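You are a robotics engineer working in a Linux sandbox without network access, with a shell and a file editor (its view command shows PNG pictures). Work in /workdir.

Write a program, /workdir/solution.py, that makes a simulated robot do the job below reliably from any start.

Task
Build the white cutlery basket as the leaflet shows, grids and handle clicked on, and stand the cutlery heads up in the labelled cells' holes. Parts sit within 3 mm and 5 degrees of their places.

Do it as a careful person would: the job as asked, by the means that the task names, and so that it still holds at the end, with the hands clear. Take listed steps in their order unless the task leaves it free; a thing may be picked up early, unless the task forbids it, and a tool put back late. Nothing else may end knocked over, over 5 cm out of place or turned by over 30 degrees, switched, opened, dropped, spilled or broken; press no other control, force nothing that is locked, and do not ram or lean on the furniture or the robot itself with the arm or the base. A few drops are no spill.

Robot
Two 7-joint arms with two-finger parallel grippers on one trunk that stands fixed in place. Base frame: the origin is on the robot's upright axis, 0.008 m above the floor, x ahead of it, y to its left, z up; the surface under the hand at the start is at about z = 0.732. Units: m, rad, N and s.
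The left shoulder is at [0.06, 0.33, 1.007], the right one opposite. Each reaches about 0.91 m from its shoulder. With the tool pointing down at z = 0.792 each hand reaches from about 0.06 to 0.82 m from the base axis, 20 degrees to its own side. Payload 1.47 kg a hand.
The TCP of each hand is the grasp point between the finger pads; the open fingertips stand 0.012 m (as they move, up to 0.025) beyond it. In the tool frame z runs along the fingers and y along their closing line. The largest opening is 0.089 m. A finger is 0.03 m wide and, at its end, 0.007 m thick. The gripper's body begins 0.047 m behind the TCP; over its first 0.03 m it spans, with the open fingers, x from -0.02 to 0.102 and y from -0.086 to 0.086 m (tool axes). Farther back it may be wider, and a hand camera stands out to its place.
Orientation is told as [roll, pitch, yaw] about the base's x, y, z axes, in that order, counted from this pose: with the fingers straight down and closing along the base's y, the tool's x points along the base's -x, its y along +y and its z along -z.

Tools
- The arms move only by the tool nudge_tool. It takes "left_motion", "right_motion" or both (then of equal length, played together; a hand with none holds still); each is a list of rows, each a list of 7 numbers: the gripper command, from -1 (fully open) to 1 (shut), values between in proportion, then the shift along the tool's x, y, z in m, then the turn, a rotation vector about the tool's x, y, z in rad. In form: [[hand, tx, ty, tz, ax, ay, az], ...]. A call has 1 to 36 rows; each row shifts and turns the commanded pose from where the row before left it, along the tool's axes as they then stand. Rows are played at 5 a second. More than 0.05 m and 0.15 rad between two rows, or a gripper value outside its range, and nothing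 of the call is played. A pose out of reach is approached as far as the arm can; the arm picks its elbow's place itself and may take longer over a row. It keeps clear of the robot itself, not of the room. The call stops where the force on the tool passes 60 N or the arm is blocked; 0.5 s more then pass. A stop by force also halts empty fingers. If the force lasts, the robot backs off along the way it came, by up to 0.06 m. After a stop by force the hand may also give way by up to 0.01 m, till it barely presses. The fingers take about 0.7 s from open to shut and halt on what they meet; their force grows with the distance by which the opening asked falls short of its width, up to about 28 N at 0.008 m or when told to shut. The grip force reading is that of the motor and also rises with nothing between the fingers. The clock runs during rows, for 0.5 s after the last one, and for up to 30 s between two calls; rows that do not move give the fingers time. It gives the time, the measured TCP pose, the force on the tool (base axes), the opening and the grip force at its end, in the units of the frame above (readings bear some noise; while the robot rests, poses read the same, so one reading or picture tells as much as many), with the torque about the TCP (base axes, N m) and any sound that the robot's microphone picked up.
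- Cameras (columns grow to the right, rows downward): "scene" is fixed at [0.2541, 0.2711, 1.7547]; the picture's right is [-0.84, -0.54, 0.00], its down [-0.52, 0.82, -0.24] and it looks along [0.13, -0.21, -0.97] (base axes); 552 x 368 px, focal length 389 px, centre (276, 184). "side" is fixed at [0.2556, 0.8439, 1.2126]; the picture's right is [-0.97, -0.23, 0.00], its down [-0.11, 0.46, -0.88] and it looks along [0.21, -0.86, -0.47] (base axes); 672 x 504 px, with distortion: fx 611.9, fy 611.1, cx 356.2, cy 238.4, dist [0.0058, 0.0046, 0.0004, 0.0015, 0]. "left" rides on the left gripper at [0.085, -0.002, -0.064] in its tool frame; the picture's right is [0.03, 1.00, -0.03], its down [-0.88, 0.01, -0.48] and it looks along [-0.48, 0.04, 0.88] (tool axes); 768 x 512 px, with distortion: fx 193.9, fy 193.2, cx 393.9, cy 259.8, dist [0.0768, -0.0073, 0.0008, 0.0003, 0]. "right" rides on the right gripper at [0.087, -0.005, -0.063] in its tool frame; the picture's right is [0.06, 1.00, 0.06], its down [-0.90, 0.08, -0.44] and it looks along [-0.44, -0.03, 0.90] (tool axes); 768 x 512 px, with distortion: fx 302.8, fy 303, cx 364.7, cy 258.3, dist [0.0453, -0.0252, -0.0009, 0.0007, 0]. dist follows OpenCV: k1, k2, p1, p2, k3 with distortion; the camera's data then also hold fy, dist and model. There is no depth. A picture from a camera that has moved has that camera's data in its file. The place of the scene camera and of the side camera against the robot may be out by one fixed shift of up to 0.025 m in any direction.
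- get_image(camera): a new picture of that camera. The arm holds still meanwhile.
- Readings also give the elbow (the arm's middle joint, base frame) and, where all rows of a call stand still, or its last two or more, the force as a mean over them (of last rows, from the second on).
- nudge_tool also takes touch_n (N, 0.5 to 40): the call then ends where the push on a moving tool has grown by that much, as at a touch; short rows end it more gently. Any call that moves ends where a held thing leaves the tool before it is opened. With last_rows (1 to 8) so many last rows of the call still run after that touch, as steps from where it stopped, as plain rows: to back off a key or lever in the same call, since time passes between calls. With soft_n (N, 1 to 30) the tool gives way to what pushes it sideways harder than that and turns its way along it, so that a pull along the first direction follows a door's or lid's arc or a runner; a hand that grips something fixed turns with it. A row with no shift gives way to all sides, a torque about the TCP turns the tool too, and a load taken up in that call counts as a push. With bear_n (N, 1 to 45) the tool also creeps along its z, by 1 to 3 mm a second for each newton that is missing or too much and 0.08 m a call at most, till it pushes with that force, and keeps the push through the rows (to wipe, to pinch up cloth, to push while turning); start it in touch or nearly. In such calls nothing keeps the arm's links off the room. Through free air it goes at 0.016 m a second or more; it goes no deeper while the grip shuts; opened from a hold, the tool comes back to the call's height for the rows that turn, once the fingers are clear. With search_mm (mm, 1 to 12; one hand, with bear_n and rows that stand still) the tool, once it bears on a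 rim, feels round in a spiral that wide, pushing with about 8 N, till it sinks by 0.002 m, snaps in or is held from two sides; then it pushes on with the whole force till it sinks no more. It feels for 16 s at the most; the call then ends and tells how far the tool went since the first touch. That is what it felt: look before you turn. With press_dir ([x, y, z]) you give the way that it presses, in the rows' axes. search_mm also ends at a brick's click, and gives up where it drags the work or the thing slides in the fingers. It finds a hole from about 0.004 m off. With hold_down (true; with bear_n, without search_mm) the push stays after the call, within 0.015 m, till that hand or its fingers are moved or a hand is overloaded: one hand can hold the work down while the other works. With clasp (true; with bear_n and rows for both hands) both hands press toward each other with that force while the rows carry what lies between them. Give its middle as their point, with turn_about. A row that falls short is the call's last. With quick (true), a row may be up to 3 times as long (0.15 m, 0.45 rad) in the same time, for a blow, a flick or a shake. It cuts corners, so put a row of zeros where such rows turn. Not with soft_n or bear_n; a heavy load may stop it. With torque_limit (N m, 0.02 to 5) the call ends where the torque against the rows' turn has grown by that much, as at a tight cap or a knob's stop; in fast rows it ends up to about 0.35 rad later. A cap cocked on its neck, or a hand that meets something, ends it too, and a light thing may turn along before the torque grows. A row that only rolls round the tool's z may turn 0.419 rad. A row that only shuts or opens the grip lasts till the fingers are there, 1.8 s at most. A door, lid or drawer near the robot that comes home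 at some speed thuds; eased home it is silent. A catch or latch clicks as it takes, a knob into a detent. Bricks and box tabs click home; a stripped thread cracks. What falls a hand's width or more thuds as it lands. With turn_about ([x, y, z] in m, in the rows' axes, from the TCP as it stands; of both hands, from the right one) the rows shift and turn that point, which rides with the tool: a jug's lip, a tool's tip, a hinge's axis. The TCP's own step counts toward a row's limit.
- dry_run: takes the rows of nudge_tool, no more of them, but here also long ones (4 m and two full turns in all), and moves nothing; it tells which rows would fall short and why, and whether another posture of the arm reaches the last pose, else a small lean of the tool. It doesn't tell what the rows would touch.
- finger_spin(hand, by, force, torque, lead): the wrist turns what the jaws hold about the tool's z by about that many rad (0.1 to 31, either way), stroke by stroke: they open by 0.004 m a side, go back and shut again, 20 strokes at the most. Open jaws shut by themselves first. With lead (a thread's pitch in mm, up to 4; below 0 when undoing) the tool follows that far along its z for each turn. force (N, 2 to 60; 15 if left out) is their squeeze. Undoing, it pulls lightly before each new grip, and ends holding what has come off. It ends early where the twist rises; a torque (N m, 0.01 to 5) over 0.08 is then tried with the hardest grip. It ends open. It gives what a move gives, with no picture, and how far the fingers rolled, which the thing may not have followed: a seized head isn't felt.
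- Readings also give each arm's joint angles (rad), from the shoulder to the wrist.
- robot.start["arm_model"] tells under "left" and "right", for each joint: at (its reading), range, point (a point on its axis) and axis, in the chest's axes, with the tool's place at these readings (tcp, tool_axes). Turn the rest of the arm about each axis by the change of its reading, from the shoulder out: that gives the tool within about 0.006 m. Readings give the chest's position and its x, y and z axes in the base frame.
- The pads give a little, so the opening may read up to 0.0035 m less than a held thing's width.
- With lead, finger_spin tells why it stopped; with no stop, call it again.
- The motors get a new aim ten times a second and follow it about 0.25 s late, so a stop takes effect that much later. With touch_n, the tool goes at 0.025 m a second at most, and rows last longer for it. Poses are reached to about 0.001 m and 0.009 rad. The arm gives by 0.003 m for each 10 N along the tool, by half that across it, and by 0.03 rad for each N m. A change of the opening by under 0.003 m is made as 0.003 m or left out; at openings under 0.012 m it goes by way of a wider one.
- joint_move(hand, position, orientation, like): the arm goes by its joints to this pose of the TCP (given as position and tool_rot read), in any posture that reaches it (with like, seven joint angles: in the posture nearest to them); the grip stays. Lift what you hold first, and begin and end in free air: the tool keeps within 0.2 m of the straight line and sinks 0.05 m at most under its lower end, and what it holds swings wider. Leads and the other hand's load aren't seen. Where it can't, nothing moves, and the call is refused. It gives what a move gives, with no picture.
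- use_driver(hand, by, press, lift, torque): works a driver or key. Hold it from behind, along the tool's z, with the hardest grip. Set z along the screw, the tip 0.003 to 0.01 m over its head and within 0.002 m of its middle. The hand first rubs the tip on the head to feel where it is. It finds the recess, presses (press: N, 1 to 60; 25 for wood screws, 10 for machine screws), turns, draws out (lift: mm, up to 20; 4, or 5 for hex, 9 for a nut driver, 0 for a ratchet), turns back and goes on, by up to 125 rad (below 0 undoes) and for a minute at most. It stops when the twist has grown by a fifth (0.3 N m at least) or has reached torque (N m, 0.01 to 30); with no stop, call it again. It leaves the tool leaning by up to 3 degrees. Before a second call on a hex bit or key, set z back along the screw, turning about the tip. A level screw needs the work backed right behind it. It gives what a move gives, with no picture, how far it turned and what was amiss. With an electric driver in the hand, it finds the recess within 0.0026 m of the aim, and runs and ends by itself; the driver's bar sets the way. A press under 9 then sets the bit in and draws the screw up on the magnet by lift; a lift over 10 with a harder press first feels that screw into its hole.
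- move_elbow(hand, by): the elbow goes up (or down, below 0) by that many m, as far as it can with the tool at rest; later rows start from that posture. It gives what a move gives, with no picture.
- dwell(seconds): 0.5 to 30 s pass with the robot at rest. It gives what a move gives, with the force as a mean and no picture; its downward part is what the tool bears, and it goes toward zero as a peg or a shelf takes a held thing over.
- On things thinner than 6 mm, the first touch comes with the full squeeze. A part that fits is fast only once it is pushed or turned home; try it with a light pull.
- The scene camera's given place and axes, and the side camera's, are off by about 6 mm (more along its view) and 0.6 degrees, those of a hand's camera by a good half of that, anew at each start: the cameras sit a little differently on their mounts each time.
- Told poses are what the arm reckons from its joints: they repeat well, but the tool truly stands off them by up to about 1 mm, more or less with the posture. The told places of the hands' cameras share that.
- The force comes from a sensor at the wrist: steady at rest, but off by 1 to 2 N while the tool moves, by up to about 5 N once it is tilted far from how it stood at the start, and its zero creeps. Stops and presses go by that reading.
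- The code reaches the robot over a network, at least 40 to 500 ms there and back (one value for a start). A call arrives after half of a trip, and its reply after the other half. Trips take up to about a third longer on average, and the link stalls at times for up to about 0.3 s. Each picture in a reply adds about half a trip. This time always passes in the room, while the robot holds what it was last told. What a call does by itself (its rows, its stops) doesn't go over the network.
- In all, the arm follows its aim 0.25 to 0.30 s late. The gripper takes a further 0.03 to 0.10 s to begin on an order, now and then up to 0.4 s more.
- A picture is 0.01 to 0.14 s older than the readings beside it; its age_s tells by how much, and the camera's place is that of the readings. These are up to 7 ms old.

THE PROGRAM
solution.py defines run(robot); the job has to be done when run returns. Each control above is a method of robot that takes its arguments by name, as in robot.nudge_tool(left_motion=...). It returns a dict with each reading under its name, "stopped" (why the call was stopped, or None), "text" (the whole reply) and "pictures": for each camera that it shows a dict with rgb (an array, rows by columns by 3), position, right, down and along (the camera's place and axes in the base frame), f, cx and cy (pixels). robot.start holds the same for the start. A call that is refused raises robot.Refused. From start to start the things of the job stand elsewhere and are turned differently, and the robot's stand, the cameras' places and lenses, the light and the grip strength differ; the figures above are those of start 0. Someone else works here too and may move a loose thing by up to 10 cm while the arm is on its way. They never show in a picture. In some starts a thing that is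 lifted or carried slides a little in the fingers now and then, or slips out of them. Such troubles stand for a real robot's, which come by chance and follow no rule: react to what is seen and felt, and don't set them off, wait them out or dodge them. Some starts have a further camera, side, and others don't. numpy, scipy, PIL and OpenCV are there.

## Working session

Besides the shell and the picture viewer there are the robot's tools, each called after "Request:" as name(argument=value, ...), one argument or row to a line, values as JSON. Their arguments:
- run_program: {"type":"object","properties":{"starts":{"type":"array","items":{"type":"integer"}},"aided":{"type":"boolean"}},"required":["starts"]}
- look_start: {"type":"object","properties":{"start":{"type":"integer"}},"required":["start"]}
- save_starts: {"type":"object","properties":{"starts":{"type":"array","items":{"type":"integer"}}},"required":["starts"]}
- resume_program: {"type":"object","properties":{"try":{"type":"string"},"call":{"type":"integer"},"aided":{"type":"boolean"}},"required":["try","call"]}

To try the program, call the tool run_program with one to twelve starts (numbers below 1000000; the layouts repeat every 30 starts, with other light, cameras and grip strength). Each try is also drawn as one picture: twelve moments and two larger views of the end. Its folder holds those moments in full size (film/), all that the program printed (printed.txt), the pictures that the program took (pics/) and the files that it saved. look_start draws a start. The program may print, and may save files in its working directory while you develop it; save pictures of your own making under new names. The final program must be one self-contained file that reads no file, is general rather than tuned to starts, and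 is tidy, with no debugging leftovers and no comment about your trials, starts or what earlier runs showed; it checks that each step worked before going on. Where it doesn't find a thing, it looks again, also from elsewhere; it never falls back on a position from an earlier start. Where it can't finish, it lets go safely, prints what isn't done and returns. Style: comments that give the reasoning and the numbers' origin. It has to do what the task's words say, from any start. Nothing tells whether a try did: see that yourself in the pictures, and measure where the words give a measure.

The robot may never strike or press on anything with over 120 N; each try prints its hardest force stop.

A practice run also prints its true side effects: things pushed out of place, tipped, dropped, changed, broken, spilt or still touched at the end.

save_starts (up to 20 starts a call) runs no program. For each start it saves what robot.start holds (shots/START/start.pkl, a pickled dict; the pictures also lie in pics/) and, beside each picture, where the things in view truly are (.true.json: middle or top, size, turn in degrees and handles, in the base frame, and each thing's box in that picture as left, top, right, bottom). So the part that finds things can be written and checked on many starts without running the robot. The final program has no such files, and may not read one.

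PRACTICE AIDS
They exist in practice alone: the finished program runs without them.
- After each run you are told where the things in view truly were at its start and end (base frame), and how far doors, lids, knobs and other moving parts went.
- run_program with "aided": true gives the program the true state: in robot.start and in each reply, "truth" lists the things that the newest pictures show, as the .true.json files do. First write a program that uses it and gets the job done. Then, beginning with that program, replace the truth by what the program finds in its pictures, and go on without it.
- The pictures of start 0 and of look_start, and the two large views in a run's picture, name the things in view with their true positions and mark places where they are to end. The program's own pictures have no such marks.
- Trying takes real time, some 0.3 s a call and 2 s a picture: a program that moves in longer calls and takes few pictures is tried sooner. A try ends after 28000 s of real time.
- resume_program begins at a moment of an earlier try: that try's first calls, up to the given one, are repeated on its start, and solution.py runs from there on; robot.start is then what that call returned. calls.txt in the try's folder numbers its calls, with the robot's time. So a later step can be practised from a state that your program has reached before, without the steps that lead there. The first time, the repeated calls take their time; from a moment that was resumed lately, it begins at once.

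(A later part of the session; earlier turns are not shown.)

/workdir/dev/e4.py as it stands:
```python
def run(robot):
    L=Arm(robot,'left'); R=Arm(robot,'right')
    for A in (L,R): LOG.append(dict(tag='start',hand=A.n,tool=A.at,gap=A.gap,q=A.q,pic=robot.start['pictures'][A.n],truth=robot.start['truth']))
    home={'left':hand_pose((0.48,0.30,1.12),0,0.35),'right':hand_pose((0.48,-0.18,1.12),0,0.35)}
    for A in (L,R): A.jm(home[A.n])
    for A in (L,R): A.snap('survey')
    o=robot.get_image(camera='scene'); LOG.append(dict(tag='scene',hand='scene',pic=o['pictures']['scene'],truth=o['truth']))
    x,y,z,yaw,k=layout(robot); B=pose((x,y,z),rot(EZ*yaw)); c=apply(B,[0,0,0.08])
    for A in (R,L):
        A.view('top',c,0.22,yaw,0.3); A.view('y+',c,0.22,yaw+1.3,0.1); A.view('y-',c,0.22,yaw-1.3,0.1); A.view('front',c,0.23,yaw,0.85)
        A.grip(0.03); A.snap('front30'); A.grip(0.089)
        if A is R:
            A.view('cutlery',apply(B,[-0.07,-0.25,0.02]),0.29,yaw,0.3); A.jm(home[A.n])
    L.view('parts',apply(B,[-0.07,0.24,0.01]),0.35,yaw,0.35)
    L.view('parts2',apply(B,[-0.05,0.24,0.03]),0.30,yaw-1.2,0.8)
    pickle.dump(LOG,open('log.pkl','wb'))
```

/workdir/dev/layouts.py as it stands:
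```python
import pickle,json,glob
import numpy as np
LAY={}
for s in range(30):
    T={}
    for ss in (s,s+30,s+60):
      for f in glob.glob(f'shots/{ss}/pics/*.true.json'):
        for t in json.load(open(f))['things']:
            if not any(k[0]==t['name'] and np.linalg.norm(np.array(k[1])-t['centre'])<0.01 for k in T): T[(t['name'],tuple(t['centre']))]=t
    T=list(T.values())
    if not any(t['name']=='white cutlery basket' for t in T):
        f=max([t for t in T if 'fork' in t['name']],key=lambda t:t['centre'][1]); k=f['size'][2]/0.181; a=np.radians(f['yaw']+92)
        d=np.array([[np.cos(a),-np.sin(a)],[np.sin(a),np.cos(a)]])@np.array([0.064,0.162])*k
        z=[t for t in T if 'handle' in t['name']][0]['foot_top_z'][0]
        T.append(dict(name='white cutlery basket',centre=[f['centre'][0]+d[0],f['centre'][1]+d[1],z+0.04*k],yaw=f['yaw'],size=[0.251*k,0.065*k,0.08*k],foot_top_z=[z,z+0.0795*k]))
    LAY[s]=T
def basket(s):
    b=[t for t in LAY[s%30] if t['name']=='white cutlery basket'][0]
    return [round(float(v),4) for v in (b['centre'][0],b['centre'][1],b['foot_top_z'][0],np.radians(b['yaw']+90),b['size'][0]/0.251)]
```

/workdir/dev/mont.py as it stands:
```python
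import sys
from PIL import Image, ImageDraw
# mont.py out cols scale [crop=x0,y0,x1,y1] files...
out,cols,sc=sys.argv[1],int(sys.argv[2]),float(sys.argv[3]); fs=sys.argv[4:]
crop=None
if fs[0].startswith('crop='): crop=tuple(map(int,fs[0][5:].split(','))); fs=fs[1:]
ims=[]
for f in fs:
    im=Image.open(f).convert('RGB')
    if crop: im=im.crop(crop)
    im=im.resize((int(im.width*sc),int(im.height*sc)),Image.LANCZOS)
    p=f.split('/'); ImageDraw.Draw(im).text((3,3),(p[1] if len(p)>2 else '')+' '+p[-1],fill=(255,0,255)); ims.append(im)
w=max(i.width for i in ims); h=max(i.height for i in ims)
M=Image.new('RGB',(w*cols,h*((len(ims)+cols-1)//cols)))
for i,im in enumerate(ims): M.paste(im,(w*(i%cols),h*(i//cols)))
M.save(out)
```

Request:
run_program(
  starts=[1,9,11,18,24,27],
  aided=true,
)

```text
start 1: the program ran to its end; ended at 71 s after 49 calls; force stops 0; side effects: none; picture: runs/007_start1/film.png
truly, at the start (base frame, m): grey divider middle [0.627, 0.205, 0.792], turned -83.0 degrees; grey divider middle [0.632, 0.163, 0.792], turned -83.0 degrees; blue fork middle [0.662, -0.167, 0.771], turned -83.0 degrees; blue fork middle [0.676, -0.272, 0.771], turned -83.0 degrees; red spoon middle [0.679, -0.308, 0.771], turned -83.0 degrees; red spoon middle [0.665, -0.202, 0.771], turned -83.0 degrees; yellow teaspoon middle [0.655, -0.239, 0.771], turned -83.0 degrees; yellow teaspoon middle [0.669, -0.345, 0.771], turned -83.0 degrees; teal grid middle [0.512, 0.038, 0.763], turned 85.0 degrees; teal grid middle [0.468, 0.248, 0.762], turned -173.0 degrees; teal grid middle [0.606, 0.281, 0.763], turned -169.0 degrees; teal handle middle [0.717, 0.25, 0.802], turned 149.0 degrees; white cutlery basket middle [0.698, 0.002, 0.794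], turned -83.0 degrees; cutlery basket board middle [0.654, -0.004, 0.759], turned -83.0 degrees
truly, at the end (base frame, m): grey divider middle [0.627, 0.205, 0.792], turned -83.0 degrees; grey divider middle [0.632, 0.163, 0.792], turned -83.0 degrees; blue fork middle [0.662, -0.167, 0.771], turned -83.0 degrees; blue fork middle [0.676, -0.272, 0.771], turned -83.0 degrees; red spoon middle [0.679, -0.308, 0.771], turned -83.0 degrees; red spoon middle [0.665, -0.202, 0.771], turned -83.0 degrees; yellow teaspoon middle [0.655, -0.239, 0.771], turned -83.0 degrees; yellow teaspoon middle [0.669, -0.345, 0.771], turned -83.0 degrees; teal grid middle [0.512, 0.038, 0.763], turned 85.0 degrees; teal grid middle [0.468, 0.248, 0.762], turned -173.0 degrees; teal grid middle [0.606, 0.281, 0.763], turned -169.0 degrees; teal handle middle [0.717, 0.25, 0.802], turned 149.0 degrees; yellow cloth middle [0.526, 0.752, 0.758], its own corners [[0.634, 0.655, 0.744], [0.571, 0.69, 0.744], [0.456, 0.853, 0.744], [0.545, 0.892, 0.744]], 31% lying open; white cutlery basket middle [0.698, 0.002, 0.794], turned -83.0 degrees; cutlery basket board middle [0.654, -0.004, 0.759], turned -83.0 degrees

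start 9: the program ran to its end; ended at 66 s after 49 calls; force stops 0; side effects: none; picture: runs/007_start9/film.png
truly, at the start (base frame, m): grey divider middle [0.648, 0.264, 0.794], turned -64.0 degrees; grey divider middle [0.663, 0.242, 0.794], turned -79.0 degrees; blue fork middle [0.718, -0.106, 0.772], turned -79.0 degrees; blue fork middle [0.74, -0.217, 0.772], turned -79.0 degrees; red spoon middle [0.745, -0.254, 0.772], turned -79.0 degrees; red spoon middle [0.724, -0.144, 0.772], turned -79.0 degrees; yellow teaspoon middle [0.716, -0.184, 0.772], turned -79.0 degrees; yellow teaspoon middle [0.73, -0.296, 0.772], turned -79.0 degrees; teal grid middle [0.509, 0.426, 0.762], turned 167.0 degrees; teal grid middle [0.557, 0.081, 0.763], turned 107.0 degrees; teal grid middle [0.662, 0.437, 0.763], turned 152.0 degrees; teal handle middle [0.74, 0.378, 0.805], turned -120.0 degrees
truly, at the end (base frame, m): grey divider middle [0.648, 0.264, 0.794], turned -64.0 degrees; grey divider middle [0.663, 0.242, 0.794], turned -79.0 degrees; blue fork middle [0.718, -0.106, 0.772], turned -79.0 degrees; blue fork middle [0.74, -0.217, 0.772], turned -79.0 degrees; red spoon middle [0.745, -0.254, 0.772], turned -79.0 degrees; red spoon middle [0.724, -0.144, 0.772], turned -79.0 degrees; yellow teaspoon middle [0.716, -0.184, 0.772], turned -79.0 degrees; yellow teaspoon middle [0.73, -0.296, 0.772], turned -79.0 degrees; teal grid middle [0.509, 0.426, 0.762], turned 167.0 degrees; teal grid middle [0.557, 0.081, 0.763], turned 107.0 degrees; teal grid middle [0.662, 0.437, 0.763], turned 152.0 degrees; teal handle middle [0.74, 0.378, 0.805], turned -120.0 degrees

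start 11: the program ran to its end; ended at 72 s after 47 calls; force stops 0; side effects: none; picture: runs/007_start11/film.png
truly, at the start (base frame, m): grey divider middle [0.44, 0.363, 0.795], turned -85.0 degrees; grey divider middle [0.444, 0.319, 0.795], turned -85.0 degrees; blue fork middle [0.461, -0.035, 0.772], turned -85.0 degrees; blue fork middle [0.471, -0.148, 0.772], turned -85.0 degrees; red spoon middle [0.472, -0.185, 0.772], turned -85.0 degrees; red spoon middle [0.462, -0.073, 0.772], turned -85.0 degrees; yellow teaspoon middle [0.433, -0.111, 0.77], turned -85.0 degrees; yellow teaspoon middle [0.46, -0.224, 0.772], turned -85.0 degrees; teal grid middle [0.327, 0.494, 0.764], turned 131.0 degrees; teal grid middle [0.302, 0.285, 0.764], turned -83.0 degrees; teal grid middle [0.46, 0.433, 0.764], turned -9.0 degrees; teal handle middle [0.563, 0.408, 0.806], turned -118.0 degrees; white cutlery basket middle [0.506, 0.144, 0.797], turned -85.0 degrees; cutlery basket board middle [0.459, 0.139, 0.76], turned -85.0 degrees; basket leaflet middle [0.764, 0.115, 0.876], turned -79.0 degrees
truly, at the end (base frame, m): grey divider middle [0.44, 0.363, 0.795], turned -85.0 degrees; grey divider middle [0.444, 0.319, 0.795], turned -85.0 degrees; blue fork middle [0.461, -0.035, 0.772], turned -85.0 degrees; blue fork middle [0.471, -0.148, 0.772], turned -85.0 degrees; red spoon middle [0.472, -0.185, 0.772], turned -85.0 degrees; red spoon middle [0.462, -0.073, 0.772], turned -85.0 degrees; yellow teaspoon middle [0.433, -0.111, 0.77], turned -85.0 degrees; yellow teaspoon middle [0.46, -0.224, 0.772], turned -85.0 degrees; teal grid middle [0.327, 0.494, 0.764], turned 131.0 degrees; teal grid middle [0.302, 0.285, 0.764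], turned -83.0 degrees; teal grid middle [0.46, 0.433, 0.764], turned -9.0 degrees; teal handle middle [0.563, 0.408, 0.806], turned -118.0 degrees; yellow cloth middle [0.364, 0.901, 0.758], its own corners [[0.468, 0.799, 0.744], [0.406, 0.836, 0.744], [0.298, 1.004, 0.744], [0.389, 1.039, 0.744]], 31% lying open; white cutlery basket middle [0.506, 0.144, 0.797], turned -85.0 degrees; cutlery basket board middle [0.459, 0.139, 0.76], turned -85.0 degrees
refused right [0.489 0.171 0.979] [ 0.9   0.73 -0.    0.97 -0.09  1.45  2.12] it found no way there; nothing moved

start 18: the program ran to its end; ended at 77 s after 49 calls; force stops 0; side effects: none; picture: runs/007_start18/film.png
truly, at the start (base frame, m): grey divider middle [0.639, 0.189, 0.786], turned -104.0 degrees; grey divider middle [0.629, 0.147, 0.786], turned -104.0 degrees; blue fork middle [0.535, -0.18, 0.765], turned -104.0 degrees; blue fork middle [0.509, -0.285, 0.765], turned -104.0 degrees; red spoon middle [0.499, -0.32, 0.765], turned -104.0 degrees; red spoon middle [0.525, -0.214, 0.765], turned -104.0 degrees; yellow teaspoon middle [0.502, -0.246, 0.765], turned -104.0 degrees; yellow teaspoon middle [0.476, -0.351, 0.765], turned -104.0 degrees; teal grid middle [0.568, 0.312, 0.756], turned -48.0 degrees; teal grid middle [0.474, 0.148, 0.756], turned 1.0 degrees; teal grid middle [0.69, 0.34, 0.756], turned -36.0 degrees; teal handle middle [0.76, 0.235, 0.797], turned 170.0 degrees; white cutlery basket middle [0.632, -0.031, 0.788], turned -104.0 degrees; cutlery basket board middle [0.588, -0.021, 0.753], turned -104.0 degrees; yellow cloth middle [0.742, 0.731, 0.751], its own corners [[0.808, 0.601, 0.737], [0.762, 0.656, 0.737], [0.714, 0.85, 0.737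], [0.811, 0.853, 0.737]], 31% lying open
truly, at the end (base frame, m): grey divider middle [0.639, 0.189, 0.786], turned -104.0 degrees; grey divider middle [0.629, 0.147, 0.786], turned -104.0 degrees; blue fork middle [0.535, -0.18, 0.765], turned -104.0 degrees; blue fork middle [0.509, -0.285, 0.765], turned -104.0 degrees; red spoon middle [0.499, -0.32, 0.765], turned -104.0 degrees; red spoon middle [0.525, -0.214, 0.765], turned -104.0 degrees; yellow teaspoon middle [0.502, -0.246, 0.765], turned -104.0 degrees; yellow teaspoon middle [0.476, -0.351, 0.765], turned -104.0 degrees; teal grid middle [0.568, 0.312, 0.756], turned -48.0 degrees; teal grid middle [0.474, 0.148, 0.756], turned 1.0 degrees; teal grid middle [0.69, 0.34, 0.756], turned -36.0 degrees; teal handle middle [0.76, 0.235, 0.797], turned 170.0 degrees; white cutlery basket middle [0.632, -0.031, 0.788], turned -104.0 degrees; cutlery basket board middle [0.588, -0.021, 0.753], turned -104.0 degrees; yellow cloth middle [0.742, 0.731, 0.751], its own corners [[0.808, 0.601, 0.737], [0.762, 0.656, 0.737], [0.714, 0.85, 0.737], [0.811, 0.853, 0.737]], 31% lying open

start 24: the program ran to its end; ended at 71 s after 49 calls; force stops 0; side effects: none; picture: runs/007_start24/film.png
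truly, at the start (base frame, m): grey divider middle [0.551, 0.227, 0.783], turned -80.0 degrees; grey divider middle [0.558, 0.184, 0.783], turned -80.0 degrees; blue fork middle [0.603, -0.156, 0.762], turned -80.0 degrees; blue fork middle [0.621, -0.265, 0.762], turned -80.0 degrees; red spoon middle [0.625, -0.301, 0.762], turned -80.0 degrees; red spoon middle [0.607, -0.193, 0.762], turned -80.0 degrees; yellow teaspoon middle [0.598, -0.231, 0.762], turned -80.0 degrees; yellow teaspoon middle [0.617, -0.34, 0.762], turned -80.0 degrees; teal grid middle [0.522, 0.108, 0.753], turned -3.0 degrees; teal grid middle [0.392, 0.291, 0.753], turned 77.0 degrees; teal grid middle [0.53, 0.356, 0.753], turned 61.0 degrees; teal handle middle [0.634, 0.308, 0.794], turned 156.0 degrees; white cutlery basket middle [0.632, 0.02, 0.786], turned -80.0 degrees; cutlery basket board middle [0.587, 0.012, 0.75], turned -80.0 degrees
truly, at the end (base frame, m): grey divider middle [0.551, 0.227, 0.783], turned -80.0 degrees; grey divider middle [0.558, 0.184, 0.783], turned -80.0 degrees; blue fork middle [0.603, -0.156, 0.762], turned -80.0 degrees; blue fork middle [0.621, -0.265, 0.762], turned -80.0 degrees; red spoon middle [0.625, -0.301, 0.762], turned -80.0 degrees; red spoon middle [0.607, -0.193, 0.762], turned -80.0 degrees; yellow teaspoon middle [0.598, -0.231, 0.762], turned -80.0 degrees; yellow teaspoon middle [0.617, -0.34, 0.762], turned -80.0 degrees; teal grid middle [0.522, 0.108, 0.753], turned -3.0 degrees; teal grid middle [0.392, 0.291, 0.753], turned 77.0 degrees; teal grid middle [0.53, 0.356, 0.753], turned 61.0 degrees; teal handle middle [0.634, 0.308, 0.794], turned 156.0 degrees; white cutlery basket middle [0.632, 0.02, 0.786], turned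 -80.0 degrees; cutlery basket board middle [0.587, 0.012, 0.75], turned -80.0 degrees

start 27: the program ran to its end; ended at 70 s after 49 calls; force stops 0; side effects: none; picture: runs/007_start27/film.png
truly, at the start (base frame, m): grey divider middle [0.37, 0.238, 0.79], turned -88.0 degrees; grey divider middle [0.394, 0.187, 0.79], turned -89.0 degrees; blue fork middle [0.385, -0.144, 0.769], turned -89.0 degrees; blue fork middle [0.386, -0.25, 0.769], turned -89.0 degrees; red spoon middle [0.385, -0.286, 0.769], turned -89.0 degrees; red spoon middle [0.384, -0.18, 0.769], turned -89.0 degrees; yellow teaspoon middle [0.37, -0.215, 0.769], turned -89.0 degrees; yellow teaspoon middle [0.371, -0.321, 0.769], turned -89.0 degrees; teal grid middle [0.244, 0.279, 0.761], turned 59.0 degrees; teal grid middle [0.259, 0.08, 0.761], turned 4.0 degrees; teal grid middle [0.426, 0.393, 0.759], turned -59.0 degrees; teal handle middle [0.474, 0.272, 0.801], turned 47.0 degrees; white cutlery basket middle [0.44, 0.019, 0.792], turned -89.0 degrees; cutlery basket board middle [0.396, 0.018, 0.757], turned -89.0 degrees
truly, at the end (base frame, m): grey divider middle [0.37, 0.238, 0.79], turned -88.0 degrees; grey divider middle [0.394, 0.187, 0.79], turned -89.0 degrees; blue fork middle [0.385, -0.144, 0.769], turned -89.0 degrees; blue fork middle [0.386, -0.25, 0.769], turned -89.0 degrees; red spoon middle [0.385, -0.286, 0.769], turned -89.0 degrees; red spoon middle [0.384, -0.18, 0.769], turned -89.0 degrees; yellow teaspoon middle [0.37, -0.215, 0.769], turned -89.0 degrees; yellow teaspoon middle [0.371, -0.321, 0.769], turned -89.0 degrees; teal grid middle [0.244, 0.279, 0.761], turned 59.0 degrees; teal grid middle [0.259,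 0.08, 0.761], turned 4.0 degrees; teal grid middle [0.426, 0.393, 0.759], turned -59.0 degrees; teal handle middle [0.474, 0.272, 0.801], turned 47.0 degrees; white cutlery basket middle [0.44, 0.019, 0.792], turned -89.0 degrees; yellow cloth middle [0.357, 0.784, 0.757], its own corners [[0.453, 0.675, 0.743], [0.394, 0.717, 0.742], [0.299, 0.892, 0.743], [0.393, 0.921, 0.743]], 31% lying open; cutlery basket board middle [0.396, 0.018, 0.757], turned -89.0 degrees
```

```bash
cd /workdir
python3 - <<'E'
exec(open('dev/layouts.py').read())
np.set_printoptions(suppress=True,precision=2,linewidth=170)
from collections import defaultdict
S=defaultdict(list);P=defaultdict(list)
for s in range(30):
    T=LAY[s]; bd=[t for t in T if 'board' in t['name']]
    if not bd: continue
    k=bd[0]['size'][0]/0.732; x,y,z,yaw,_=basket(s)
    cut=[t for t in T if 'fork' in t['name']]; 
    d=[t for t in T if 'divider' in t['name']]
    c,sn=np.cos(yaw),np.sin(yaw)
    cnt=defaultdict(int)
    for t in sorted(T,key=lambda t:-t['centre'][1]):
        if 'size' not in t: continue
        S[t['name']].append(np.array(t['size'])/k*1000); cnt[t['name']]+=1
        dx,dy=t['centre'][0]-x,t['centre'][1]-y
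        P[t['name'],cnt[t['name']]].append(np.array([c*dx+sn*dy,-sn*dx+c*dy,t['centre'][2]-z,t['foot_top_z'][0]-z,t['foot_top_z'][1]-z,t['tilt']/1000*k,((t['yaw']+90-np.degrees(yaw)+180)%360-180)/1000*k])/k*1000)
for n in S: print(n,np.mean(S[n],0),np.std(S[n],0))
for n in sorted(P): print(n,np.median(P[n],0),'min',np.min(P[n],0)[[0,1,5,6]].round(),'max',np.max(P[n],0)[[0,1,5,6]].round())
print([basket(s)[2] for s in range(30)])
E
python3 dev/mont.py v/a.png 3 0.8 $(for s in 18 24 27; do ls runs/007_start$s/pics/*_left.png | sed -n '3p;7p;9p'; done)
```

```text
teal grid [82.   50.63 17.  ] [0.31 0.3  0.23]
teal handle [96.23 11.21 96.6 ] [0.29 0.28 0.25]
grey divider [ 3.93 44.13 75.06] [0.09 0.3  0.29]
basket leaflet [411.12 188.92 259.4 ] [8.86 4.07 5.59]
cutlery basket board [732.   300.29  31.91] [0.   0.31 0.3 ]
white cutlery basket [250.54  64.76  79.73] [0.29 0.3  0.28]
blue fork [ 21.57  10.81 181.17] [0.33 0.24 0.3 ]
red spoon [ 33.77  10.81 177.45] [0.3  0.24 0.29]
yellow teaspoon [ 23.47  10.81 148.28] [0.31 0.24 0.3 ]
('basket leaflet', 1) [265.19   9.81 118.81 -11.42 249.41   0.     2.  ] min [240. -70.   0. -13.] max [280. 104.   0.  12.]
('blue fork', 1) [ -57.13 -164.24   16.65   11.08   21.96   90.     -0.  ] min [ -59. -165.   90.   -0.] max [ 133. -163.   90.    0.]
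('blue fork', 2) [ -57.07 -271.29   16.65   11.08   21.96   90.     -0.  ] min [ -60. -272.   90.   -0.] max [ -55. -164.   90.    0.]
('blue fork', 3) [ 132.93 -270.22   17.07   11.38   21.81   90.     -0.  ] min [ 133. -270.   90.   -0.] max [ 133. -270.   90.   -0.]
('blue fork', 4) [ -56.56 -271.06   17.07   11.38   21.81   90.     -0.  ] min [ -57. -271.   90.   -0.] max [ -57. -271.   90.   -0.]
('cutlery basket board', 1) [-44.59  -0.15   4.87 -11.4   20.76   0.    -0.  ] min [-45.  -1.   0.  -0.] max [145.   1.   0.   0.]
('cutlery basket board', 2) [-44.44  -0.05   4.74 -11.38  20.86   0.    -0.  ] min [-44.  -0.   0.  -0.] max [-44.  -0.   0.  -0.]
('grey divider', 1) [-44.07 212.15  37.45   0.    75.11   2.    -0.  ] min [-67. 194.   0.  -4.] max [134. 223.   3.  15.]
('grey divider', 2) [-44.51 169.9   37.45   0.    75.11   2.    -0.  ] min [-51. 169.   0.  -3.] max [-43. 213.   5.   0.]
('grey divider', 3) [144.31 170.93  37.93   0.    74.91   2.    -0.  ] min [144. 171.   2.  -0.] max [144. 171.   2.  -0.]
('grey divider', 4) [-45.18 170.09  37.93   0.    74.91   2.    -0.  ] min [-45. 170.   2.  -0.] max [-45. 170.   2.  -0.]
('red spoon', 1) [ -59.3  -199.87   16.65   11.05   22.11   90.     -0.  ] min [ -61. -201.   90.   -0.] max [ 131. -199.   90.    0.]
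('red spoon', 2) [ -59.15 -306.89   16.65   11.05   22.11   90.     -0.  ] min [ -62. -308.   90.   -0.] max [ -57. -199.   90.    0.]
('red spoon', 3) [ 130.89 -305.57   17.07   11.38   21.81   90.     -0.  ] min [ 131. -306.   90.   -0.] max [ 131. -306.   90.   -0.]
('red spoon', 4) [ -58.6  -306.4    17.07   11.38   21.81   90.     -0.  ] min [ -59. -306.   90.   -0.] max [ -59. -306.   90.   -0.]
('teal grid', 1) [-43.85 345.65   8.05   0.    16.95   0.     2.  ] min [-201.  271.    0. -163.] max [179. 395.  25. 168.]
('teal grid', 2) [-119.25  282.78    8.31    0.     16.98    0.      2.5 ] min [-207.   76.    0. -176.] max [ 34. 370.  18. 180.]
('teal grid', 3) [-167.08  125.68    8.55    0.     16.93    0.    -23.  ] min [-193.  -54.    0. -175.] max [-12. 353.   0. 168.]
('teal grid', 4) [-155.22  369.22    7.59  -12.33   27.5    18.   -114.  ] min [-155.  369.   18. -114.] max [-155.  369.   18. -114.]
('teal grid', 5) [  16.52   40.26    8.53    0.     17.07    0.   -174.  ] min [  17.   40.    0. -174.] max [  17.   40.    0. -174.]
('teal grid', 6) [-172.97   39.42    8.53    0.     17.07    0.   -174.  ] min [-173.   39.    0. -174.] max [-173.   39.    0. -174.]
('teal handle', 1) [ 56.21 263.62  48.26   0.    96.52   0.   -36.5 ] min [  31.  240.    0. -159.] max [241. 288.   0. 169.]
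('teal handle', 2) [ 51.1  282.74  48.36   0.    96.72   0.   -41.  ] min [ 51. 283.   0. -41.] max [ 51. 283.   0. -41.]
('white cutlery basket', 1) [ 0.   0.  39.9  0.  79.8  0.  -0. ] min [ 0.  0.  0. -0.] max [189.   1.   0.   0.]
('white cutlery basket', 2) [ 0.    0.   39.82  0.   79.65  0.   -0.  ] min [ 0.  0.  0. -0.] max [ 0.  0.  0. -0.]
('yellow teaspoon', 1) [ -73.41 -235.58   16.65   11.05   21.99   90.     -0.  ] min [ -90. -237.   90.   -1.] max [ 117. -234.   93.    0.]
('yellow teaspoon', 2) [ -73.38 -342.59   16.65   11.05   21.96   90.     -0.  ] min [ -86. -355.   90.   -2.] max [ -63. -235.   90.    7.]
('yellow teaspoon', 3) [ 109.33 -341.94   17.07   11.38   21.81   90.     -0.  ] min [ 109. -342.   90.   -0.] max [ 109. -342.   90.   -0.]
('yellow teaspoon', 4) [ -80.16 -342.78   17.07   11.38   21.81   90.     -0.  ] min [ -80. -343.   90.   -0.] max [ -80. -343.   90.   -0.]
[0.744, 0.755, 0.742, 0.742, 0.748, 0.749, 0.756, 0.757, 0.745, 0.754, 0.747, 0.755, 0.741, 0.753, 0.761, 0.751, 0.747, 0.741, 0.748, 0.748, 0.759, 0.742, 0.749, 0.748, 0.745, 0.753, 0.755, 0.753, 0.75, 0.756]
```

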